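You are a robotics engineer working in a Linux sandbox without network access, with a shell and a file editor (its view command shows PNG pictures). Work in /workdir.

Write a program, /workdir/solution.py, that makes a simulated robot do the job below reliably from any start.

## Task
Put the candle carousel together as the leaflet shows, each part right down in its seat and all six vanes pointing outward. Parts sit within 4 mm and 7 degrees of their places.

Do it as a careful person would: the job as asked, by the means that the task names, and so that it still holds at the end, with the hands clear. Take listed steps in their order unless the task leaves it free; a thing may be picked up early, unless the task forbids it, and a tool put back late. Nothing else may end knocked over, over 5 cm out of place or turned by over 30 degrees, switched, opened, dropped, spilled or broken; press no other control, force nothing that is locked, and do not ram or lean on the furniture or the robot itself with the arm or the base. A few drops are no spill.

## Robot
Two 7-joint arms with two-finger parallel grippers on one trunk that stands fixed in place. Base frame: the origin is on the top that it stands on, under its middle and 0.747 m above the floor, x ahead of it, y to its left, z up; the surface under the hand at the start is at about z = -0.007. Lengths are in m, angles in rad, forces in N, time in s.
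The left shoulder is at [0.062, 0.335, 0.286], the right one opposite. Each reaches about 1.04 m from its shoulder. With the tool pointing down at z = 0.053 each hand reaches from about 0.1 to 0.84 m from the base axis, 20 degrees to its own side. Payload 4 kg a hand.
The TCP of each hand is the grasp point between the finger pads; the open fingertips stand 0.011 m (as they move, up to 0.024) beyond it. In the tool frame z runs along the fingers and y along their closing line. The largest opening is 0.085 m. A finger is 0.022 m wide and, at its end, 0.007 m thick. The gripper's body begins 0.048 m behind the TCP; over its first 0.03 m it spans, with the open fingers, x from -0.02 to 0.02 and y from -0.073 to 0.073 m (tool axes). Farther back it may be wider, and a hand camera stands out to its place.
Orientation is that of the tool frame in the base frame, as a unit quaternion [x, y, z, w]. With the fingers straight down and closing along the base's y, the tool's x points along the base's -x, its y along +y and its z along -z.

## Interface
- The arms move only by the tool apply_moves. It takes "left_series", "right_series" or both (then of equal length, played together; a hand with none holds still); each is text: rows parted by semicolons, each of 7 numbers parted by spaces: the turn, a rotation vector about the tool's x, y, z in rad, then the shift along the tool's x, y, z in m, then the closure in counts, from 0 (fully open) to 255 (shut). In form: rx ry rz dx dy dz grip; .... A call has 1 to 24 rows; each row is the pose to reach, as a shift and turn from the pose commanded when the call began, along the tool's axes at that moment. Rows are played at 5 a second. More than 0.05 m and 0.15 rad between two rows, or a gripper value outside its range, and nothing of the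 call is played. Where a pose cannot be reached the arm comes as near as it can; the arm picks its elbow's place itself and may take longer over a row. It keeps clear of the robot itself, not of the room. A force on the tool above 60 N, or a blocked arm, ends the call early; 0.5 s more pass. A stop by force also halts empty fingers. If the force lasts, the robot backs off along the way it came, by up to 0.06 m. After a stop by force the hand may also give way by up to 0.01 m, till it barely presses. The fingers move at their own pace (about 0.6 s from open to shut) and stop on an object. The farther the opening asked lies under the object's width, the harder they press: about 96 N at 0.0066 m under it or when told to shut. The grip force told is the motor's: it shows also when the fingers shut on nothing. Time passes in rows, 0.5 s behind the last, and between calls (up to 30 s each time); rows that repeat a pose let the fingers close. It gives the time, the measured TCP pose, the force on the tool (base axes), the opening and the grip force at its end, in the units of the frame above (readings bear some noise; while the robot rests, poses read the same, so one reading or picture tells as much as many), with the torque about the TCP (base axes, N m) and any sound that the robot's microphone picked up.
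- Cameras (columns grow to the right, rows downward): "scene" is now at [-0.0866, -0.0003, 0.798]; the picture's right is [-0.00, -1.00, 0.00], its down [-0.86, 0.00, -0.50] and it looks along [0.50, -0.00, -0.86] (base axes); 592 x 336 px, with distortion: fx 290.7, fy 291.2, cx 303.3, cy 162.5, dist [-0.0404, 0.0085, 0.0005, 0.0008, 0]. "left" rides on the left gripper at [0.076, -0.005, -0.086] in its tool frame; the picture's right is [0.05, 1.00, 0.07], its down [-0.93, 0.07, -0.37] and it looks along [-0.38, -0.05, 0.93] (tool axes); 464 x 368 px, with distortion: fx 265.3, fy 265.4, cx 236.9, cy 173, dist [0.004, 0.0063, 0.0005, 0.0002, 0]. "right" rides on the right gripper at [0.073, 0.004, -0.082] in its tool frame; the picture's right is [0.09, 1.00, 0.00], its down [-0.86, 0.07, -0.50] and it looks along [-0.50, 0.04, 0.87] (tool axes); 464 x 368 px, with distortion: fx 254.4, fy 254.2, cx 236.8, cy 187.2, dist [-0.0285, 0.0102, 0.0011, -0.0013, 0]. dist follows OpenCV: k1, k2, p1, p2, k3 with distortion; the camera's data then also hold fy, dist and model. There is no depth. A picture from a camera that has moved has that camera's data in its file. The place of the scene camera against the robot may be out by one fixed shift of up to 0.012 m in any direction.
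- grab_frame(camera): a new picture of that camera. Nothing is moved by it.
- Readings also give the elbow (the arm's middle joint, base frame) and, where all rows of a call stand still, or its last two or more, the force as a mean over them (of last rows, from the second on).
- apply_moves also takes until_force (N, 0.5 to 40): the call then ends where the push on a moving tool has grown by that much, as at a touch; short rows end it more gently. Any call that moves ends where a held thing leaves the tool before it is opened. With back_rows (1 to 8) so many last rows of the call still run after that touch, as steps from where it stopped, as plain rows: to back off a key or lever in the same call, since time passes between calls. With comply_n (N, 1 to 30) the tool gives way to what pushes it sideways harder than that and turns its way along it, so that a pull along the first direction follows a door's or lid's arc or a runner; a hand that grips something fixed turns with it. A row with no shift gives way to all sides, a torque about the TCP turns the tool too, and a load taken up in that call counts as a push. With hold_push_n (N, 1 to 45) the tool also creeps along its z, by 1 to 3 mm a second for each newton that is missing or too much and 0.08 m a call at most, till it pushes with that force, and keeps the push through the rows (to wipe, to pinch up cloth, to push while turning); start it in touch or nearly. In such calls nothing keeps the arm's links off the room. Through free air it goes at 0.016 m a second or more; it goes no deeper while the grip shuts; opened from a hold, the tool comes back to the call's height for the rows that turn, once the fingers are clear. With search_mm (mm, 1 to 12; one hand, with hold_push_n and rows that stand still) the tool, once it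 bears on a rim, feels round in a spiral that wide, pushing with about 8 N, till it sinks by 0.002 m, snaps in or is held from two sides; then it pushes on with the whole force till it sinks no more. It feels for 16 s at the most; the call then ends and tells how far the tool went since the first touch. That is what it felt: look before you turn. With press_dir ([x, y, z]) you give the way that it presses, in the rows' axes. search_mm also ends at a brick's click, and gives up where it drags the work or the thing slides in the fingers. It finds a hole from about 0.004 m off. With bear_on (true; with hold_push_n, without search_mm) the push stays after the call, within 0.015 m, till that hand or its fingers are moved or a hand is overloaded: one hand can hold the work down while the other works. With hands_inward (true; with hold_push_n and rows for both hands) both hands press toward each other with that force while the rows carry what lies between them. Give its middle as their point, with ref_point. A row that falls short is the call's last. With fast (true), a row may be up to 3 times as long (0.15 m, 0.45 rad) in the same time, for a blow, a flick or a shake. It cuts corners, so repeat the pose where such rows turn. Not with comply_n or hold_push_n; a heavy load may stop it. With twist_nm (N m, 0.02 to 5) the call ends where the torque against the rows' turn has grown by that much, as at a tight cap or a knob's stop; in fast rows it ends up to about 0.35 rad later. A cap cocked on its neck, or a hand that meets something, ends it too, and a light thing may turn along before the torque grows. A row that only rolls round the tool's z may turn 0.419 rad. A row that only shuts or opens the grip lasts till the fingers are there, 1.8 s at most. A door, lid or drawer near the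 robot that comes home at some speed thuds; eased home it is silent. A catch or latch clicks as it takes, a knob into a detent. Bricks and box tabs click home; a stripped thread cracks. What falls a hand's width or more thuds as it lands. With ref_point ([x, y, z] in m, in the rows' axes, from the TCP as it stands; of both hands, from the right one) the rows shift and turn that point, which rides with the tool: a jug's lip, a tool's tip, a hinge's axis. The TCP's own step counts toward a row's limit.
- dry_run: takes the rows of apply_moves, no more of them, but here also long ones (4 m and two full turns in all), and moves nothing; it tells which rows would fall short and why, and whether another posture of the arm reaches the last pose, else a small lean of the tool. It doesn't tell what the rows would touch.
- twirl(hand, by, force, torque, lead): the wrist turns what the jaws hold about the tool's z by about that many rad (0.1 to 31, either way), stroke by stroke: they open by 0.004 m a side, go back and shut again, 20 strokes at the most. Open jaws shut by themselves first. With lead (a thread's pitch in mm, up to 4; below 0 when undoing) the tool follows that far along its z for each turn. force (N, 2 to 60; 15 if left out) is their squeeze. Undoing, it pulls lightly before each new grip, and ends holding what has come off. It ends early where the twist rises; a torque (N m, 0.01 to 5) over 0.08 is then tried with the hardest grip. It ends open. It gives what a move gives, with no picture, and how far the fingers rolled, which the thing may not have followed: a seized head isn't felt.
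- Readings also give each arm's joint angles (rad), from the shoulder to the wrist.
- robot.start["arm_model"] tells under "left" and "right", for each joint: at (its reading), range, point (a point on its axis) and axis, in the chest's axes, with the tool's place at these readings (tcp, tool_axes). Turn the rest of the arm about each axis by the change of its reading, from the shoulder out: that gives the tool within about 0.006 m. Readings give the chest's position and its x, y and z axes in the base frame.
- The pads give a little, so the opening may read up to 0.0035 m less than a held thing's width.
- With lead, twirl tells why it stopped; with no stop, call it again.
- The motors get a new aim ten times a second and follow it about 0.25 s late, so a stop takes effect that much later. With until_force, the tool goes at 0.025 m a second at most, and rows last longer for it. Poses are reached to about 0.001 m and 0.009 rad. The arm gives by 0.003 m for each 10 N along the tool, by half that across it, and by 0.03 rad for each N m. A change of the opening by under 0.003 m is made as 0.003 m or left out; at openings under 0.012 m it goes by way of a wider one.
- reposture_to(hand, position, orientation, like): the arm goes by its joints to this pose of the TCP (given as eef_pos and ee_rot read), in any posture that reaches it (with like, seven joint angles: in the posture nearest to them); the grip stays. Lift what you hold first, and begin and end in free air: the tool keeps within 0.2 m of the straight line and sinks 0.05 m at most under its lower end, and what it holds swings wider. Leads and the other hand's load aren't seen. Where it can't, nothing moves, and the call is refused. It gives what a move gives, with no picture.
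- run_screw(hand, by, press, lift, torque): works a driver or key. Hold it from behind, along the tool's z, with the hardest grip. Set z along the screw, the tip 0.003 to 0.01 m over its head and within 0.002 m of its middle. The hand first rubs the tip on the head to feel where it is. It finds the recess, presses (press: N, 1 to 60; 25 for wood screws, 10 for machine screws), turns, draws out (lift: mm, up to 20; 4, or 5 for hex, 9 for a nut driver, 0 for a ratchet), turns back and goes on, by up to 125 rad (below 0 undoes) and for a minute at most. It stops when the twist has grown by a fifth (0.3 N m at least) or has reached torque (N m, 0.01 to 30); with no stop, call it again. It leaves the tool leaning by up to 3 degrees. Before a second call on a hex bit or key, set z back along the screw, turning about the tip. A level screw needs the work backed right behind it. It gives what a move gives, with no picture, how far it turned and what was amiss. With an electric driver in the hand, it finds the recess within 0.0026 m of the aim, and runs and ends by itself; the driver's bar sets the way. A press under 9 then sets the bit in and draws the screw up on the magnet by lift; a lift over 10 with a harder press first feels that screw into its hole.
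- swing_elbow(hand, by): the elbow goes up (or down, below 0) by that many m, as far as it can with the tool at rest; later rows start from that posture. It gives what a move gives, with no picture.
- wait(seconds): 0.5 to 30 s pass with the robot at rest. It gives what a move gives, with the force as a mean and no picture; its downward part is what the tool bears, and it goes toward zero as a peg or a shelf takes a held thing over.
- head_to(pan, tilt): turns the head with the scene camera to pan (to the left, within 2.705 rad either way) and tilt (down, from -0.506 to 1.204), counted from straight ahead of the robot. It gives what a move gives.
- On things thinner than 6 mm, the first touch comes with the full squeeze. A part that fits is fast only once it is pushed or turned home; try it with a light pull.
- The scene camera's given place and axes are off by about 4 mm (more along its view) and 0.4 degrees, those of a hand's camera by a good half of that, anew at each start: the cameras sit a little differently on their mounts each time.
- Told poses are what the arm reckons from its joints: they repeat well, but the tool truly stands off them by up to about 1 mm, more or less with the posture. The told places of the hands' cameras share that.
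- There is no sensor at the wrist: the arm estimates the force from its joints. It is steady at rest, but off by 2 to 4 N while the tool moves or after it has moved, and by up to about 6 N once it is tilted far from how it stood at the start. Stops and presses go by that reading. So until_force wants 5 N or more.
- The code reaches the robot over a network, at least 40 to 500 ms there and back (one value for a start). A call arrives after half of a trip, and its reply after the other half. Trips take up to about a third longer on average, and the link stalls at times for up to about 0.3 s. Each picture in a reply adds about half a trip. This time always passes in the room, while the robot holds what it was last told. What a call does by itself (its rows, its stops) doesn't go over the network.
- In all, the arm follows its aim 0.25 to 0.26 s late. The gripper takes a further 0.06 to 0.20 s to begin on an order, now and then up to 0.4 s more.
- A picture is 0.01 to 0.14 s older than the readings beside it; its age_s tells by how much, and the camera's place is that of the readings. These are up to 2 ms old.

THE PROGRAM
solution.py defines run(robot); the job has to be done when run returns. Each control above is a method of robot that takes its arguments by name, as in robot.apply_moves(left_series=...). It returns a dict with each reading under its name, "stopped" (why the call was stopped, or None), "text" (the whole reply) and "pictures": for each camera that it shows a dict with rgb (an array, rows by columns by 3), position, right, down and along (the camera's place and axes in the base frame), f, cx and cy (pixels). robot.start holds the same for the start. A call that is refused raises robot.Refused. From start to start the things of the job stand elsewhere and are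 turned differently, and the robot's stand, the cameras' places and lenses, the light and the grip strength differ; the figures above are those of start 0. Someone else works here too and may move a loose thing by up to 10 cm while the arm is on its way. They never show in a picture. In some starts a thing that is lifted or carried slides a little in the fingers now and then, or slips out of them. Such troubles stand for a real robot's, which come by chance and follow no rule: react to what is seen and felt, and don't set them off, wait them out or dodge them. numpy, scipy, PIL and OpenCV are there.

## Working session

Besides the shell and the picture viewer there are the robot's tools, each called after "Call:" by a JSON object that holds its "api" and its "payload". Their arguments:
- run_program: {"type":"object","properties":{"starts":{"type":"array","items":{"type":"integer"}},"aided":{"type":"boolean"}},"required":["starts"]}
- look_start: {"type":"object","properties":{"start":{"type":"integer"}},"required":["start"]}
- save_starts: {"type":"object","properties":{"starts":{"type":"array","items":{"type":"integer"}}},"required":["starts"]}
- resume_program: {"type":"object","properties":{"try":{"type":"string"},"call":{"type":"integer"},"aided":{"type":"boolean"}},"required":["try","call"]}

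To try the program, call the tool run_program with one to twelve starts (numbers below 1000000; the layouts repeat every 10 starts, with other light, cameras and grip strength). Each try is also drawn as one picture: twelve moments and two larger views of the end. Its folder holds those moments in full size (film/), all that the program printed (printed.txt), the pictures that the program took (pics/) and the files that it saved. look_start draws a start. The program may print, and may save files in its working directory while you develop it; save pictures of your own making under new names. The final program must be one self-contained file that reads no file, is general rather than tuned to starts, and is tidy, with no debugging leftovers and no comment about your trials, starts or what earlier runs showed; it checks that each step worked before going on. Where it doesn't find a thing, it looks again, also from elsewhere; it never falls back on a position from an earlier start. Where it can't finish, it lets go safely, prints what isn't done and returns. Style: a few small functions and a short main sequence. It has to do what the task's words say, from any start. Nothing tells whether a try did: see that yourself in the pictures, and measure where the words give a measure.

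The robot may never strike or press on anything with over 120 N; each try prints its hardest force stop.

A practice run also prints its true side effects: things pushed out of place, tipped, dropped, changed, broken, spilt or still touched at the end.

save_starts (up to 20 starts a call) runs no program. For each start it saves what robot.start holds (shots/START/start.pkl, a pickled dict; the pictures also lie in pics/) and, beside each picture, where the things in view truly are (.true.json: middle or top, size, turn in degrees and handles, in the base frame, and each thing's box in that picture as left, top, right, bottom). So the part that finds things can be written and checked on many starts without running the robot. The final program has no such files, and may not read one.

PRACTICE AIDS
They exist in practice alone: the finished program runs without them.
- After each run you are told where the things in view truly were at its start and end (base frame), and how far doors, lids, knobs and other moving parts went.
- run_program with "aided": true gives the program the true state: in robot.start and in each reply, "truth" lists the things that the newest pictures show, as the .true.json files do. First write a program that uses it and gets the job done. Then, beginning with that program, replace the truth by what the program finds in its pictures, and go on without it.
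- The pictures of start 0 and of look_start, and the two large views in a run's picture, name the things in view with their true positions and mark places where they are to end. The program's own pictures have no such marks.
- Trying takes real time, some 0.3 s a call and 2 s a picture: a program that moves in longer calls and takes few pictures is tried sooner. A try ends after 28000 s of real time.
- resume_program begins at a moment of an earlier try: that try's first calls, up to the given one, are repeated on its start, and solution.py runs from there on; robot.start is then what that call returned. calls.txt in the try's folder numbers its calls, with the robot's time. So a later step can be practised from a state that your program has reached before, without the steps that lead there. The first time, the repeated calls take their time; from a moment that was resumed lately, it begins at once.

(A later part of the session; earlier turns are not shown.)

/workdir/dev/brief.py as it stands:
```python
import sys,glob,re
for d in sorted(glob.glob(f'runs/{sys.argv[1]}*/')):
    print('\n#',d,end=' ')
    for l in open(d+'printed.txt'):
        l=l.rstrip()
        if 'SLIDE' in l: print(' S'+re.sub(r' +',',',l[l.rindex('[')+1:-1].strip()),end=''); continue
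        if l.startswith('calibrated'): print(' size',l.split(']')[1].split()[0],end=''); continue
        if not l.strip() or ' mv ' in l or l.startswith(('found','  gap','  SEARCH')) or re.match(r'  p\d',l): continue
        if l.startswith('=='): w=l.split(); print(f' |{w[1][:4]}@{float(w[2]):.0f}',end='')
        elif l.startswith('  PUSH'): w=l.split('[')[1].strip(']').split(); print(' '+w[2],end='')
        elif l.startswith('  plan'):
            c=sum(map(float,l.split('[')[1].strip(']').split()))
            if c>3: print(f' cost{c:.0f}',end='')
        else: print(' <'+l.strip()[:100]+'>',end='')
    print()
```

Call:
{"api": "run_program", "payload": {"starts": [133,121,140,142,144,145,146,148], "aided": true}}

```text
start 133: the program ran to its end; ended at 995 s after 443 calls; force stops 0; side effects: none; picture: runs/027_start133/film.png
truly, at the start (base frame, m): carousel base middle [0.383, -0.082, 0.019], turned -58.0 degrees; turntable middle [0.096, -0.105, 0.076], turned 62.0 degrees; toy fir middle [0.237, 0.193, 0.028], turned 108.0 degrees; toy snowman middle [0.143, 0.045, 0.027], turned -69.0 degrees; turned post middle [0.414, 0.103, 0.064], turned 171.0 degrees; turned post middle [0.228, 0.066, 0.064], turned 142.0 degrees; cross beam middle [0.573, 0.0, 0.004], turned 138.0 degrees; small candle middle [0.258, 0.131, 0.032], turned 165.0 degrees; small candle middle [0.32, 0.142, 0.032], turned 127.0 degrees; small candle middle [0.33, 0.101, 0.032], turned 104.0 degrees; small candle middle [0.279, 0.244, 0.032], turned 125.0 degrees; vane hub middle [0.584, -0.161, 0.011], turned -142.0 degrees; vane middle [0.769, -0.173, 0.02], turned -46.0 degrees; vane middle [0.729, -0.211, 0.02], turned -46.0 degrees; vane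 middle [0.689, -0.249, 0.02], turned -46.0 degrees; vane middle [0.649, -0.288, 0.02], turned -46.0 degrees
truly, at the end (base frame, m): carousel base middle [0.383, -0.082, 0.019], turned -58.0 degrees; turntable middle [0.383, -0.082, 0.097], turned -179.0 degrees; toy fir middle [0.382, -0.049, 0.057], turned -43.0 degrees; toy snowman middle [0.384, -0.114, 0.056], turned -142.0 degrees; turned post middle [0.424, -0.147, 0.082], turned 127.0 degrees; turned post middle [0.342, -0.016, 0.082], turned 133.0 degrees; cross beam middle [0.383, -0.082, 0.138], turned -58.0 degrees; small candle middle [0.462, -0.079, 0.052], turned -172.0 degrees; small candle middle [0.42, -0.012, 0.052], turned 65.0 degrees; small candle middle [0.346, -0.152, 0.052], turned 71.0 degrees; small candle middle [0.304, -0.085, 0.052], turned 111.0 degrees; vane hub middle [0.383, -0.082, 0.169], turned -118.0 degrees; vane middle [0.417, -0.021, 0.181], turned 62.0 degrees; vane middle [0.314, -0.083, 0.182], turned -179.0 degrees; vane middle [0.35, -0.142, 0.181], turned -119.0 degrees; vane middle [0.453, -0.08, 0.18], turned 2.0 degrees

start 121: the program ran to its end; ended at 1070 s after 451 calls; force stops 0; side effects: none; picture: runs/027_start121/film.png
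truly, at the start (base frame, m): carousel base middle [0.416, -0.053, 0.018], turned 146.0 degrees; turntable middle [0.205, 0.044, 0.073], turned 164.0 degrees; toy fir middle [0.159, 0.152, 0.027], turned -58.0 degrees; toy snowman middle [0.124, -0.099, 0.026], turned 76.0 degrees; turned post middle [0.332, 0.106, 0.062], turned 157.0 degrees; turned post middle [0.41, 0.163, 0.062], turned 121.0 degrees; cross beam middle [0.538, 0.043, 0.003], turned 143.0 degrees; small candle middle [0.363, 0.151, 0.031], turned 129.0 degrees; small candle middle [0.262, 0.178, 0.031], turned 129.0 degrees; small candle middle [0.327, 0.244, 0.031], turned 141.0 degrees; small candle middle [0.304, 0.159, 0.031], turned 167.0 degrees; vane hub middle [0.528, -0.196, 0.01], turned -47.0 degrees; vane middle [0.768, -0.17, 0.019], turned -46.0 degrees; vane middle [0.729, -0.208, 0.019], turned -46.0 degrees; vane middle [0.69, -0.245, 0.019], turned -46.0 degrees; vane middle [0.651, -0.282, 0.019], turned -46.0 degrees
truly, at the end (base frame, m): carousel base middle [0.412, -0.052, 0.018], turned 146.0 degrees; turntable middle [0.412, -0.052, 0.094], turned 139.0 degrees; toy snowman middle [0.392, -0.076, 0.054], turned -32.0 degrees; turned post middle [0.474, -0.094, 0.079], turned 113.0 degrees; turned post middle [0.35, -0.009, 0.079], turned 81.0 degrees; cross beam middle [0.412, -0.051, 0.134], turned 146.0 degrees; small candle middle [0.418, 0.025, 0.05], turned -37.0 degrees; small candle middle [0.343, -0.085, 0.05], turned -16.0 degrees; small candle middle [0.482, -0.019, 0.05], turned 64.0 degrees; small candle middle [0.406, -0.128, 0.05], turned -23.0 degrees; vane hub middle [0.413, -0.052, 0.164], turned -46.0 degrees; vane middle [0.478, -0.035, 0.174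], turned 14.0 degrees; vane middle [0.366, -0.003, 0.176], turned 134.0 degrees; vane middle [0.348, -0.068, 0.177], turned -166.0 degrees; vane middle [0.431, 0.013, 0.175], turned 74.0 degrees; vane middle [0.46, -0.1, 0.174], turned -46.0 degrees

start 140: the program ran to its end; ended at 779 s after 381 calls; force stops 0; side effects: none; picture: runs/027_start140/film.png
truly, at the start (base frame, m): carousel base middle [0.391, -0.154, 0.013], turned 137.0 degrees; turntable middle [0.209, -0.06, 0.066], turned 142.0 degrees; toy fir middle [0.165, 0.245, 0.021], turned 160.0 degrees; toy snowman middle [0.337, 0.068, 0.02], turned -177.0 degrees; turned post middle [0.417, 0.069, 0.055], turned 99.0 degrees; turned post middle [0.374, 0.015, 0.055], turned 115.0 degrees; cross beam middle [0.555, -0.102, -0.002], turned 142.0 degrees; small candle middle [0.259, 0.102, 0.025], turned 96.0 degrees; small candle middle [0.361, 0.183, 0.025], turned 116.0 degrees; small candle middle [0.375, 0.125, 0.025], turned 95.0 degrees; small candle middle [0.316, 0.167, 0.025], turned 140.0 degrees; vane hub middle [0.484, -0.326, 0.005], turned -156.0 degrees; vane middle [0.698, -0.294, 0.013], turned -46.0 degrees; vane middle [0.661, -0.33, 0.013], turned -46.0 degrees; vane middle [0.623, -0.366, 0.013], turned -46.0 degrees; vane middle [0.586, -0.401, 0.013], turned -46.0 degrees
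truly, at the end (base frame, m): carousel base middle [0.391, -0.154, 0.013], turned 137.0 degrees; turntable middle [0.391, -0.154, 0.085], turned 104.0 degrees; toy fir middle [0.421, -0.147, 0.048], turned 170.0 degrees; toy snowman middle [0.362, -0.161, 0.047], turned 148.0 degrees; turned post middle [0.444, -0.202, 0.071], turned 57.0 degrees; turned post middle [0.338, -0.105, 0.071], turned 77.0 degrees; cross beam middle [0.392, -0.154, 0.124], turned 138.0 degrees; small candle middle [0.375, -0.226, 0.044], turned -20.0 degrees; small candle middle [0.462, -0.132, 0.044], turned 144.0 degrees; small candle middle [0.408, -0.081, 0.044], turned -24.0 degrees; small candle middle [0.321, -0.176, 0.044], turned 134.0 degrees; vane hub middle [0.391, -0.154, 0.153], turned -113.0 degrees; vane middle [0.327, -0.162, 0.163], turned -173.0 degrees; vane middle [0.455, -0.147, 0.164], turned 7.0 degrees; vane middle [0.625, -0.366, 0.013], turned -47.0 degrees; vane middle [0.587, -0.401, 0.013], turned -47.0 degrees

start 142: the program ran to its end; ended at 1553 s after 802 calls; force stops 0; side effects: none; picture: runs/027_start142/film.png
truly, at the start (base frame, m): carousel base middle [0.389, -0.102, 0.014], turned 127.0 degrees; turntable middle [0.198, 0.04, 0.067], turned 150.0 degrees; toy fir middle [0.217, -0.204, 0.023], turned 32.0 degrees; toy snowman middle [0.191, 0.189, 0.022], turned 158.0 degrees; turned post middle [0.325, 0.063, 0.056], turned 142.0 degrees; turned post middle [0.26, 0.144, 0.056], turned 163.0 degrees; cross beam middle [0.565, 0.002, 0.0], turned 117.0 degrees; small candle middle [0.436, 0.146, 0.027], turned 166.0 degrees; small candle middle [0.365, 0.198, 0.027], turned 107.0 degrees; small candle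 middle [0.334, 0.13, 0.027], turned 165.0 degrees; small candle middle [0.306, 0.245, 0.027], turned 159.0 degrees; vane hub middle [0.488, -0.244, 0.006], turned 172.0 degrees; vane middle [0.728, -0.358, 0.001], turned 34.0 degrees; vane middle [0.716, -0.2, 0.015], turned -44.0 degrees; vane middle [0.68, -0.237, 0.015], turned -44.0 degrees; vane middle [0.644, -0.274, 0.015], turned -44.0 degrees
truly, at the end (base frame, m): carousel base middle [0.39, -0.102, 0.014], turned 127.0 degrees; turntable middle [0.389, -0.102, 0.087], turned 151.0 degrees; toy snowman middle [0.375, -0.128, 0.048], turned 150.0 degrees; turned post middle [0.433, -0.16, 0.073], turned 74.0 degrees; turned post middle [0.346, -0.045, 0.073], turned 162.0 degrees; cross beam middle [0.39, -0.102, 0.125], turned -53.0 degrees; small candle middle [0.463, -0.093, 0.045], turned 69.0 degrees; small candle middle [0.419, -0.034, 0.045], turned 113.0 degrees; small candle middle [0.361, -0.17, 0.045], turned -135.0 degrees; small candle middle [0.316, -0.112, 0.045], turned 40.0 degrees; vane hub middle [0.39, -0.102, 0.154], turned -53.0 degrees; vane middle [0.429, -0.154, 0.164], turned -53.0 degrees; vane middle [0.454, -0.094, 0.164], turned 7.0 degrees; vane middle [0.326, -0.11, 0.166], turned -173.0 degrees; vane middle [0.365, -0.162, 0.166], turned -113.0 degrees; vane middle [0.351, -0.051, 0.166], turned 127.0 degrees

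start 144: the program ran to its end; ended at 1147 s after 504 calls; force stops 0; side effects: none; picture: runs/027_start144/film.png
truly, at the start (base frame, m): carousel base middle [0.449, -0.05, 0.013], turned 154.0 degrees; turntable middle [0.155, -0.133, 0.068], turned -155.0 degrees; toy fir middle [0.187, 0.209, 0.022], turned -134.0 degrees; toy snowman middle [0.281, 0.182, 0.02], turned -28.0 degrees; turned post middle [0.332, 0.051, 0.056], turned 113.0 degrees; turned post middle [0.356, 0.101, 0.056], turned 126.0 degrees; cross beam middle [0.527, 0.083, -0.002], turned -36.0 degrees; small candle middle [0.431, 0.192, 0.026], turned 134.0 degrees; small candle middle [0.373, 0.134, 0.026], turned 110.0 degrees; small candle middle [0.314, 0.217, 0.026], turned 176.0 degrees; small candle middle [0.23, 0.202, 0.026], turned 158.0 degrees; vane hub middle [0.661, -0.071, 0.004], turned -1.0 degrees; vane middle [0.872, -0.237, -0.001], turned -77.0 degrees; vane middle [0.735, -0.175, 0.014], turned -39.0 degrees; vane middle [0.701, -0.217, 0.014], turned -39.0 degrees; vane middle [0.667, -0.258, 0.014], turned -39.0 degrees
truly, at the end (base frame, m): carousel base middle [0.449, -0.05, 0.013], turned 154.0 degrees; turntable middle [0.449, -0.05, 0.088], turned -83.0 degrees; toy fir middle [0.418, -0.054, 0.05], turned -107.0 degrees; toy snowman middle [0.481, -0.047, 0.048], turned 59.0 degrees; turned post middle [0.516, -0.083, 0.073], turned 80.0 degrees; turned post middle [0.382, -0.017, 0.073], turned 90.0 degrees; cross beam middle [0.45, -0.049, 0.128], turned -26.0 degrees; small candle middle [0.444, 0.026, 0.045], turned 122.0 degrees; small candle middle [0.513, -0.007, 0.045], turned 97.0 degrees; small candle middle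 [0.386, -0.093, 0.045], turned -178.0 degrees; small candle middle [0.454, -0.127, 0.045], turned 127.0 degrees; vane hub middle [0.449, -0.05, 0.158], turned 67.0 degrees; vane middle [0.476, 0.011, 0.169], turned 67.0 degrees; vane middle [0.409, 0.004, 0.169], turned 127.0 degrees; vane middle [0.423, -0.111, 0.17], turned -113.0 degrees; vane middle [0.516, -0.042, 0.169], turned 7.0 degrees

start 145: the program ran to its end; ended at 1071 s after 443 calls; force stops 0; side effects: none; picture: runs/027_start145/film.png
truly, at the start (base frame, m): carousel base middle [0.34, -0.17, 0.013], turned 118.0 degrees; turntable middle [0.137, -0.064, 0.069], turned -52.0 degrees; toy fir middle [0.059, 0.078, 0.022], turned 149.0 degrees; toy snowman middle [0.129, 0.077, 0.021], turned 95.0 degrees; turned post middle [0.288, 0.035, 0.058], turned 159.0 degrees; turned post middle [0.207, 0.071, 0.058], turned 160.0 degrees; cross beam middle [0.432, -0.01, -0.002], turned -37.0 degrees; small candle middle [0.337, 0.062, 0.026], turned 162.0 degrees; small candle middle [0.263, 0.004, 0.026], turned 104.0 degrees; small candle middle [0.265, 0.066, 0.026], turned 173.0 degrees; small candle middle [0.254, 0.155, 0.026], turned 131.0 degrees; vane hub middle [0.598, -0.117, 0.005], turned -99.0 degrees; vane middle [0.766, -0.225, -0.001], turned -24.0 degrees; vane middle [0.663, -0.244, 0.014], turned -40.0 degrees; vane middle [0.628, -0.286, 0.014], turned -40.0 degrees; vane middle [0.593, -0.329, 0.014], turned -40.0 degrees
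truly, at the end (base frame, m): carousel base middle [0.34, -0.17, 0.013], turned 118.0 degrees; turntable middle [0.34, -0.17, 0.09], turned -2.0 degrees; toy fir middle [0.341, -0.138, 0.051], turned 177.0 degrees; turned post middle [0.375, -0.238, 0.075], turned 93.0 degrees; turned post middle [0.304, -0.103, 0.075], turned 151.0 degrees; cross beam middle [0.34, -0.17, 0.131], turned 118.0 degrees; small candle middle [0.382, -0.104, 0.046], turned 119.0 degrees; small candle middle [0.262, -0.168, 0.046], turned -14.0 degrees; small candle middle [0.298, -0.237, 0.046], turned 35.0 degrees; small candle middle [0.418, -0.173, 0.046], turned 112.0 degrees; vane hub middle [0.34, -0.17, 0.162], turned -120.0 degrees; vane middle [0.374, -0.23, 0.173], turned -60.0 degrees; vane middle [0.375, -0.111, 0.174], turned 60.0 degrees; vane middle [0.305, -0.23, 0.173], turned -120.0 degrees; vane middle [0.306, -0.111, 0.174], turned 120.0 degrees; vane middle [0.408, -0.171, 0.173], turned 0.0 degrees

start 146: the program ran to its end; ended at 1003 s after 516 calls; force stops 0; side effects: none; picture: runs/027_start146/film.png
truly, at the start (base frame, m): carousel base middle [0.414, -0.212, 0.011], turned -9.0 degrees; turntable middle [0.191, -0.073, 0.065], turned -1.0 degrees; toy fir middle [0.158, 0.077, 0.02], turned 135.0 degrees; toy snowman middle [0.259, 0.079, 0.019], turned 9.0 degrees; turned post middle [0.285, 0.022, 0.054], turned 121.0 degrees; turned post middle [0.212, 0.043, 0.054], turned 168.0 degrees; cross beam middle [0.443, 0.025, -0.004], turned -34.0 degrees; small candle middle [0.399, -0.003, 0.024], turned 161.0 degrees; small candle middle [0.311, 0.073, 0.024], turned 121.0 degrees; small candle middle [0.189,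 0.132, 0.024], turned 157.0 degrees; small candle middle [0.079, 0.149, 0.024], turned 165.0 degrees; vane hub middle [0.563, -0.074, 0.003], turned -149.0 degrees; vane middle [0.773, -0.219, 0.012], turned -45.0 degrees; vane middle [0.736, -0.257, 0.012], turned -45.0 degrees; vane middle [0.698, -0.294, 0.012], turned -45.0 degrees; vane middle [0.661, -0.332, 0.012], turned -45.0 degrees
truly, at the end (base frame, m): carousel base middle [0.413, -0.211, 0.011], turned -9.0 degrees; turntable middle [0.413, -0.211, 0.085], turned -25.0 degrees; toy fir middle [0.427, -0.182, 0.047], turned 120.0 degrees; toy snowman middle [0.4, -0.239, 0.046], turned 151.0 degrees; turned post middle [0.486, -0.223, 0.071], turned 94.0 degrees; turned post middle [0.34, -0.199, 0.071], turned 121.0 degrees; cross beam middle [0.414, -0.211, 0.125], turned -9.0 degrees; small candle middle [0.386, -0.14, 0.043], turned 108.0 degrees; small candle middle [0.44, -0.282, 0.043], turned 64.0 degrees; small candle middle [0.365, -0.27, 0.043], turned 30.0 degrees; vane hub middle [0.414, -0.211, 0.155], turned -130.0 degrees; vane middle [0.372, -0.262, 0.167], turned -130.0 degrees; vane middle [0.437, -0.273, 0.165], turned -70.0 degrees; vane middle [0.349, -0.2, 0.167], turned 170.0 degrees; vane middle [0.479, -0.222, 0.165], turned -10.0 degrees; vane middle [0.391, -0.149, 0.167], turned 110.0 degrees

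start 148: the program ran to its end; ended at 854 s after 443 calls; force stops 0; side effects: none; picture: runs/027_start148/film.png
truly, at the start (base frame, m): carousel base middle [0.403, -0.11, 0.011], turned 148.0 degrees; turntable middle [0.185, -0.07, 0.068], turned 32.0 degrees; toy fir middle [0.107, 0.252, 0.021], turned 100.0 degrees; toy snowman middle [0.238, 0.11, 0.019], turned -120.0 degrees; turned post middle [0.275, 0.047, 0.056], turned 177.0 degrees; turned post middle [0.187, 0.054, 0.056], turned 153.0 degrees; cross beam middle [0.475, 0.034, -0.004], turned 150.0 degrees; small candle middle [0.341, 0.09, 0.025], turned 120.0 degrees; small candle middle [0.298, 0.126, 0.025], turned 148.0 degrees; small candle middle [0.191, 0.116, 0.025], turned 123.0 degrees; small candle middle [0.24, 0.17, 0.025], turned 112.0 degrees; vane hub middle [0.619, -0.076, 0.003], turned -16.0 degrees; vane middle [0.843, -0.256, -0.003], turned -26.0 degrees; vane middle [0.721, -0.243, 0.012], turned -43.0 degrees; vane middle [0.684, -0.283, 0.012], turned -43.0 degrees; vane middle [0.646, -0.323, 0.012], turned -43.0 degrees
truly, at the end (base frame, m): carousel base middle [0.402, -0.111, 0.011], turned 149.0 degrees; turntable middle [0.402, -0.111, 0.088], turned 25.0 degrees; toy snowman middle [0.415, -0.14, 0.048], turned 158.0 degrees; turned post middle [0.467, -0.15, 0.073], turned 134.0 degrees; turned post middle [0.337, -0.071, 0.073], turned 126.0 degrees; cross beam middle [0.401, -0.111, 0.129], turned 149.0 degrees; small candle middle [0.403, -0.033, 0.044], turned 81.0 degrees; small candle middle [0.333, -0.148, 0.044], turned 103.0 degrees; small candle middle [0.4, -0.189, 0.044], turned 135.0 degrees; small candle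 middle [0.47, -0.073, 0.044], turned 16.0 degrees; vane hub middle [0.402, -0.111, 0.16], turned -1.0 degrees; vane middle [0.368, -0.051, 0.17], turned 119.0 degrees; vane middle [0.367, -0.169, 0.171], turned -121.0 degrees; vane middle [0.47, -0.111, 0.171], turned -1.0 degrees; vane middle [0.435, -0.17, 0.172], turned -61.0 degrees; vane middle [0.333, -0.11, 0.171], turned 179.0 degrees
```

```bash
cd /workdir && cat > dev/B.sh <<'E'
python dev/brief.py $1 | sed -E 's/ S[-0-9.,]+/ S/g; s/<REFUSED ([0-9]) [^>]*>/R\1/g; s/: it slipped out of the fingers/ slip/g; s/it had to be laid down anew/laid/g; s/<INJECTED [a-z]*> //g' | cut -c1-1500
E
bash dev/B.sh 027
```

```text
# runs/027_start121/  |turn@0 size 1.001 -0.6 |fir@163 <MISSED candle p20> <fir: a part has been moved> |fir@176 <MISSED candle p29 MISSED post p29> -1.5 |snow@290 -1.5 |cand@352 -1. |cand@404 -0.8 |cand@456 -1.6 |cand@512 0.4 |post@574 -0.2 |post@618 -0.4 |beam@662 0.1 |hub@714 -0.8 |vane@759 0.2 |vane@812 0.6 |vane@870 0.2 |vane@922 cost6 0.6 |vane@965 cost7 0.4 |vane@1015 cost3 -0.

# runs/027_start133/  |turn@0 size 1.027 0.3 |fir@183 -0.5 |snow@239 7.5 0.4 |cand@301 -0.2 |cand@353 -0.7 |cand@400 -0.2 |cand@446 -0.1 |post@488 0.3 |post@531 0. |beam@574 1. |hub@629 0. |vane@675 1.1 |vane@724 S S 17.2 3.2 2.6 |vane@780 S 1.3 |vane@833 cost6 0.8 |vane@884 cost6 1. |vane@930 cost3 0.6


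# runs/027_start142/  |turn@0 size 0.962 <MISSED turntable p13> <turntable: a part has been moved> |turn@117 S S S S 1. |fir@213 -1.5 |snow@260 cost3 0.4 |cand@304 -0.1 |cand@344 0. |cand@386 1.2 |cand@425 S S 0.2 |post@466 11.6 13.1 11.2 13.2 0.2 |post@518 10.9 11.8 10.9 12.6 11.2 12.6 12.7 S 10.8 12.5 -0.3 |beam@589 1.1 |hub@635 0.2 |vane@676 cost5 2.3 |vane@721 cost5 1.7 |vane@761 cost10 1.7 |vane@797 cost8 S S S S <vane slip> |vane@851 cost45 1.8 |vane@940 cost43 <vane: the vane is not where it was seen> |vane@953 cost46 <vane: the vane is not where it was seen> |vane@995 cost6 S S S 25.7 25.5 25.8 25.6 25.8 25.9 25.7 S S 25.3 25.5 25.4 25.3 25.4 25.4 25.3 S S 25.1 25.1 25.3 24.9 25.4 25. 25.1 <vane: it does not go down into its seat> |vane@1155 cost7 0.4 |vane@1221 <vane: none is found> |vane@1221 <vane: none is found> |vane@1240 <vane: none is found> |vane@1270 <vane: none is found> |vane@1301 <vane: none is found> |vane@1330 <vane: none is found> |vane@1361 <vane: none is found> |vane@1391 <vane: none is found> |vane@1420 <vane: none is found> |vane@1451 <vane: none is found> |vane@1480 <vane: none is found> |vane@1510 <vane: none is found> <Stopped: the vane could not be seated. Not in place: vane.>

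# runs/027_start144/  |turn@0 size 1.0 <MISSED turntable p12> <turntable: a part has been moved> |turn@121 0.3 |fir@229 cost3 0.2 |snow@289 -0.4 |cand@353 -0.4 |cand@400 -0.5 |cand@444 -1.1 |cand@488 0.1 |post@536 0.6 |post@580 0.3 |beam@623 1.1 |hub@671 -0.4 |vane@715 cost42 2.2 |vane@765 cost42 1.4 |vane@823 cost42 1.6 |vane@872 cost44 1.9 |vane@928 cost42 1.1 |vane@983 cost40 cost6 <vane: laid> |vane@1054 cost3 1.6

# runs/027_start145/  |turn@0 size 1.023 -0.2 |fir@182 cost5 -1.2 |snow@241 5.8 -1. |cand@310 -0.7 |cand@361 -1.2 |cand@407 cost4 -0.5 |cand@470 -0.3 |post@526 1.1 |post@572 0.5 |beam@616 1. |hub@672 -0. |vane@718 cost4 0.7 |vane@777 0.9 |vane@835 1. |vane@896 cost4 1.6 |vane@954 cost3 1.3 |vane@1009 0.4

# runs/027_start146/  |turn@0 size 0.991 0.7 |fir@146 S S S S -0.4 |snow@195 S S S 0.7 |cand@247 -1.5 |cand@292 -0.7 |cand@330 S S S 11.5 -1. |cand@378 0.5 |post@420 0. |post@459 -0.6 |beam@494 1.1 |hub@534 1.1 |vane@568 <vane slip> |vane@594 cost42 2.1 |vane@676 cost42 2.3 |vane@715 cost47 1.5 |vane@757 cost45 0.9 |vane@799 cost43 0.9 |vane@838 cost40 cost18 <vane: laid> |vane@897 cost4 2.8

# runs/027_start148/  |turn@0 size 1.02 -0.7 |fir@146 cost5 R3 R2 R1 R0 -0.9 |snow@208 cost4 -0.2 |cand@251 -0.3 |cand@293 -0.3 |cand@333 -0.6 |cand@370 0. |post@409 0.1 |post@446 -0.2 |beam@482 1. |hub@524 -0.3 |vane@562 cost3 R3 R2 -0. |vane@627 0.4 |vane@673 1. |vane@710 cost6 0.8 |vane@758 0.5 |vane@799 0.1
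```

```bash
cd /workdir && cat src/10_geom.py && cat src/50_arm.py
```

```text
"""Assembles the candle carousel with the right hand, guided by that hand's camera.

Every part has a solid model. Parts are found by colour and shape, measured by fitting the
model's outline to the pictures, and seated by a guarded push whose depth is checked.
"""
import collections
import contextlib
import functools
import itertools

import cv2
import numpy as np
from scipy import ndimage
from scipy.spatial import ConvexHull
from scipy.spatial.transform import Rotation

MM = 0.001
UP = np.array([0.0, 0.0, 1.0])


class Trouble(Exception):
    """A step did not work."""


def check(ok, complaint):
    if not ok:
        raise Trouble(complaint)


# ---------------------------------------------------------------- geometry

def unit(v):
    return v / (np.linalg.norm(v, axis=-1, keepdims=True) + 1e-12)


def pose(at=(0, 0, 0), turn=(0, 0, 0)):
    T = np.eye(4)
    T[:3, :3], T[:3, 3] = cv2.Rodrigues(np.array(turn, float))[0], at
    return T


def yawed(angle, at=(0, 0, 0)):
    return pose(at, (0, 0, angle))


def placings(places, turns):
    """A stack of poses: every turn about the vertical at every place."""
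    poses = np.repeat([yawed(a) for a in turns], len(places), 0)
    poses[:, :3, 3] = np.tile(places, (len(turns), 1))
    return poses


def inv(T):
    return np.linalg.inv(T)


def moved(T, points):
    """Points as carried by one pose, or by each of a stack of poses."""
    if T.ndim == 3:
        return points @ T[:, :3, :3].transpose(0, 2, 1) + T[:, None, :3, 3]
    return points @ T[:3, :3].T + T[:3, 3]


def raised(T, height):
    return pose(UP * height) @ T


def apart(one, other):
    """Roughly how far two poses differ, with a radian counting as 0.1 m."""
    return abs((one - other) * [0.1, 0.1, 0.1, 1]).max()


def turn_of(T):
    return Rotation.from_matrix(T[:3, :3]).as_rotvec()


def yaw_of(T):
    return np.arctan2(T[1, 0], T[0, 0])


def unspun(T, like):
    """The pose, turned about its own z to face as another does."""
    return T @ yawed(yaw_of(inv(T) @ like))


def aligning(a, b):
    """The shortest turn that takes direction a to direction b."""
    axis = np.cross(a, b) + [1e-9, 0, 0]
    return pose(turn=axis / np.linalg.norm(axis) * np.arctan2(np.linalg.norm(axis), np.dot(a, b)))


def around(count):
    return np.arange(count) * 2 * np.pi / count


def spins(count):
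    return placings([(0, 0, 0)], around(count))


def ring(radius, z, x=0.0, y=0.0, sides=24, phase=0.0):
    a = around(sides) + phase
    return np.c_[x + radius * np.cos(a), y + radius * np.sin(a), np.full(sides, z)]


def lathe(*profile, **where):
    """Corners of a convex body of revolution, from (z, radius) pairs."""
    return np.vstack([ring(r, z, **where) for z, r in profile])


def box(xs, ys, zs):
    return np.array(list(itertools.product(xs, ys, zs)), float)


class Shape:
    """A union of convex solids with hole rims drawn on it; given in mm, kept in m."""

    def __init__(self, solids, rims=(), lower_rims=()):
        self.solids = [np.asarray(s) * MM for s in solids]
        self.corners = np.vstack(self.solids)
        hulls = [ConvexHull(s) for s in self.solids]
        planes = [np.unique(h.equations.round(7), axis=0) for h in hulls]
        self.planes = np.vstack(planes)
        self.firsts = np.cumsum([0] + [len(p) for p in planes[:-1]])
        edges = [(*np.delete(h.points[h.simplices[i]], k, 0), h.equations[i, :3], h.equations[j, :3])
                 for h in hulls for (i, k), j in np.ndenumerate(h.neighbors)
                 if i < j and h.equations[i, :3] @ h.equations[j, :3] < 0.9999]
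        for loops, face in ((rims, UP), (lower_rims, -UP)):
            edges += [(a * MM, b * MM, face, face) for r in loops for a, b in zip(r, np.roll(r, 1, 0))]
        marks = []
        for a, b, one, other in edges:
            count = max(1, round(np.linalg.norm(b - a) / (1.5 * MM)))
            marks += [(a + (b - a) * (k + 0.5) / count, unit(b - a), one, other) for k in range(count)]
        self.marks, self.along, self.one, self.other = np.array(marks).transpose(1, 0, 2)
        bend = (self.one * self.other).sum(1)
        self.sharp = (bend < 0.5) | (bend > 0.99999)

    @functools.lru_cache(None)
    def cloud(self, near, far):
        """Points spread over the layer between two distances from the surface."""
        points = np.random.default_rng(0).uniform(self.corners.min(0) - far, self.corners.max(0) + far, (8000, 3))
        distance = self.distance(points)
        return points[(near < distance) & (distance < far)][:600]

    @functools.lru_cache(None)
    def skin(self, spacing):
        """Points all over the surface."""
        points = []
        for a, b, c in (solid[face] for solid in self.solids for face in ConvexHull(solid).simplices):
            n = 1 + int(np.linalg.norm([b - a, c - b, a - c], axis=1).max() / spacing)
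            points += [a + (i * (b - a) + j * (c - a)) / n for i in range(n + 1) for j in range(n + 1 - i)]
        apart = np.unique(np.round(np.array(points) / spacing), axis=0, return_index=True)[1]
        return np.vstack([self.corners, np.array(points)[apart]])

    def distance(self, points):
        """A lower bound of each point's distance from the shape, negative inside."""
        d = points @ self.planes[:, :3].T + self.planes[:, 3]
        return np.maximum.reduceat(d, self.firsts, axis=1).min(1)

    def hides(self, points, eye):
        """Whether the shape lies between each point and the eye."""
        at_point = points @ self.planes[:, :3].T + self.planes[:, 3] + 0.1 * MM
        slope = self.planes[:, :3] @ eye + self.planes[:, 3] - at_point + 1e-12
        cut = -at_point / slope
        enter = np.maximum.reduceat(np.where(slope < 0, cut, 0), self.firsts, axis=1)
        leave = np.minimum.reduceat(np.where(slope > 0, cut, 1), self.firsts, axis=1)
        return (np.maximum(enter, 0) < np.minimum(leave, 1)).any(1)

    def outline(self, eye):
        """Indices of the marks that show as edges from the eye."""
        sight = eye - self.marks
        one, other = (self.one * sight).sum(1) > 0, (self.other * sight).sum(1) > 0
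        picked = np.flatnonzero((one != other) | (one & self.sharp))
        return picked[~self.hides(self.marks[picked], eye)]


class Body:
    """A shape of some size at a pose in the base frame."""

    def __init__(self, shape, T, size=1.0, name=""):
        self.shape, self.T, self.size, self.name = shape, T, size, name

    @property
    def at(self):
        return self.T[:3, 3]

    @property
    def top(self):
        return self.world(self.shape.corners)[:, 2].max()

    @property
    def middle(self):
        return self.world(self.shape.cloud(-1, 0).mean(0))

    def posed(self, T):
        return Body(self.shape, T, self.size, self.name)

    def local(self, points):
        return (points - self.at) @ self.T[:3, :3] / self.size

    def world(self, points):
        return moved(self.T, points * self.size)

    def distance(self, points):
        return self.shape.distance(self.local(points)) * self.size

    def hides(self, points, eye):
        return self.shape.hides(self.local(points), self.local(eye))


# ---------------------------------------------------------------- the arm

SHOULDER = np.array([0.06, -0.33, 0.286])
UPPER_ARM, FOREARM, WRIST_TO_TCP = 0.421, 0.314, 0.31
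FINGERS_DOWN = pose(turn=(np.pi, 0, 0))


def wrist_of(poses):
    return poses[..., :3, 3] - WRIST_TO_TCP * poses[..., :3, 2] - SHOULDER


def within_reach(poses):
    """The poses, drawn in on their level as far as the arm needs it."""
    wrist, poses = wrist_of(poses), poses.copy()
    level, most = wrist * [1, 1, 0], np.sqrt(np.maximum(0.71 ** 2 - wrist[..., 2:] ** 2, 0.04))
    poses[..., :3, 3] -= unit(level) * np.maximum(np.linalg.norm(level, axis=-1, keepdims=True) - most, 0)
    return poses


def straightened(T, share):
    """The tool pose with its fingers turned by a share of the way to pointing straight down."""
    return pose(T[:3, 3], share * turn_of(aligning(T[:3, 2], -UP))) @ pose(turn=turn_of(T))


def joints(poses):
    """For each tool pose, the joint angles that reach it with the elbow up."""
    wrist = wrist_of(poses)
    span, bearing = np.linalg.norm(wrist, axis=1), np.arctan2(wrist[:, 1], wrist[:, 0])
    elbow = np.arccos(np.clip((span ** 2 - UPPER_ARM ** 2 - FOREARM ** 2) / (2 * UPPER_ARM * FOREARM), -1, 1))
    shoulder = np.arccos(wrist[:, 2] / span) - np.arctan2(np.sin(elbow), UPPER_ARM / FOREARM + np.cos(elbow))
    tool = Rotation.from_euler("ZY", np.c_[bearing, shoulder + elbow]).inv().as_matrix() @ poses[:, :3, :3]
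    roll = np.arctan(tool[:, 1, 2] / (tool[:, 0, 2] + 1e-9))
    tool = Rotation.from_rotvec(-roll[:, None] * UP).as_matrix() @ tool
    bend, twist = np.arctan2(tool[:, 0, 2], tool[:, 2, 2]), np.arctan2(tool[:, 1, 0], -tool[:, 1, 1])
    return np.c_[bearing, shoulder, 0 * roll, elbow, -roll, bend, twist]


def tool_pose(angles):
    """The tool pose at these joint angles."""
    (bearing, shoulder, _, elbow, roll, bend, twist), T = angles, pose(SHOULDER)
    for turn, lean, length in ((bearing, shoulder, UPPER_ARM), (0, elbow, FOREARM), (-roll, bend, WRIST_TO_TCP)):
        T = T @ yawed(turn) @ pose(turn=(0, lean, 0)) @ pose(UP * length)
    return T @ yawed(np.pi - twist)


def strain(poses):
    """For each tool pose, a cost that grows steeply near the limits of the arm."""
    span, (bend, twist) = np.linalg.norm(wrist_of(poses), axis=1), abs(joints(poses)[:, 5:]).T
    excess = [(span - 0.7) / 0.012, (0.3 - span) / 0.02, (bend - 1.85) / 0.12, (twist - 2.8) / 0.2, twist / 8]
    return (np.maximum(excess, 0) ** 2).sum(0) + 200 * ((span > 0.732) | (span < 0.25) | (bend > 2.03))


def forearm_points(poses):
    """For each tool pose, points on the lower half of the forearm."""
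    bearing, shoulder, _, elbow = joints(poses).T[:4]
    turns = Rotation.from_euler("ZY", np.c_[bearing, shoulder + elbow]).as_matrix()
    points = lathe(*[(z, 50) for z in range(-160, 41, 20)], sides=12) * MM
    return points @ turns.transpose(0, 2, 1) + (wrist_of(poses) + SHOULDER)[:, None]


class Arm:
    """The right arm. `aim` is the pose commanded last, `T` the measured one."""

    def __init__(self, robot):
        self.robot, self.reply, self.closure, self.mount = robot, robot.start, 0, np.eye(4)
        self.aim = self.T
        self.camera = inv(self.T) @ camera_pose(robot.start["pictures"]["right"])

    @property
    def T(self):
        return pose(self.reply["right_eef_pos"], Rotation.from_quat(self.reply["right_ee_rot"]).as_rotvec())

    @property
    def gap(self):
        return self.reply["right_finger_gap"]

    def look(self):
        picture = self.robot.grab_frame(camera="right")["pictures"]["right"]
        dev_picture(self, picture)  # dev
        return View(picture, self.mount, Body(hand_shape(round(self.gap / MM)), camera_pose(picture) @ inv(self.camera)))

    def follow(self, path, **options):
        """Plays poses as rows; gives the reason if the robot stopped on the way."""
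        for first in range(0, len(path), 22):
            rows = [inv(self.aim) @ T for T in path[first:first + 22]]
            series = ";".join(" ".join(f"{v:.5f}" for v in (*turn_of(r), *r[:3, 3])) + f" {self.closure}" for r in rows)
            self.reply = self.robot.apply_moves(right_series=series, **options)
            self.aim = self.aim @ rows[-1]
            dev_move(self, options)  # dev
            if self.reply["stopped"] or "out of reach" in self.reply["text"] or apart(self.aim, self.T) > 5 * MM:
                self.aim = self.T
                return self.reply["stopped"]

    def move(self, goal, step=0.04, **options):
        way = inv(self.aim) @ goal
        count = 1 + int(max(np.linalg.norm(way[:3, 3]) / step, np.linalg.norm(turn_of(way)) / 0.14))
        shares = np.arange(1, count + 1) / count
        return self.follow([self.aim @ pose(way[:3, 3] * k, turn_of(way) * k) for k in shares], **options)

    def swing(self, goal, lifted, splits=3):
        """Goes by the joints into the posture with the elbow up, in stages if it would dip or is refused.

        `lifted` raises a pose to a safe height.
        """
        angles = np.linspace(*joints(np.array([self.aim, goal])).clip(-3, 3), 5)
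        way = [tool_pose(a) for a in angles[1:-1]]
        if all((lifted(T) - T)[2, 3] < 0.012 for T in way):
            with contextlib.suppress(self.robot.Refused):
                self.reply = self.robot.reposture_to(hand="right", position=goal[:3, 3].tolist(), like=angles[-1].tolist(),
                                                     orientation=Rotation.from_matrix(goal[:3, :3]).as_quat().tolist())
                self.aim = self.T if self.reply["stopped"] else goal
                dev_move(self, "swing")  # dev
                return self.reply["stopped"]
            print("REFUSED", splits, joints(goal[None]))  # dev
        if not splits:
            return self.move(goal)
        halfway = lifted(raised(way[1], max(self.aim[2, 3], goal[2, 3]) + 0.02 - way[1][2, 3]))
        return self.swing(halfway, lifted, splits - 1) or self.swing(goal, lifted, splits - 1)

    def jaws(self, gap):
        self.closure = int(np.clip(255 * (1 - gap / 0.0852), 0, 255))
        self.follow([self.aim])

    def aimed(self, eye, target):
        """The tool pose from which the camera looks at a target, with the picture's top outward."""
        along = unit(np.subtract(target, eye))
        right = unit(np.cross(along, (eye - SHOULDER) * [1, 1, 0]))
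        camera = pose(eye)
        camera[:3, :3] = np.c_[right, np.cross(along, right), along]
        return camera @ inv(self.camera)


def park_left_hand(robot):
    start = Rotation.from_quat(robot.start["left_ee_rot"])
    x, y, z = start.inv().apply(np.subtract((0.35, 0.55, 0.35), robot.start["left_eef_pos"]))
    robot.apply_moves(left_series=";".join(f"0 0 0 {x * k:.4f} {y * k:.4f} {z * k:.4f} 0" for k in np.linspace(0, 1, 20)))
```

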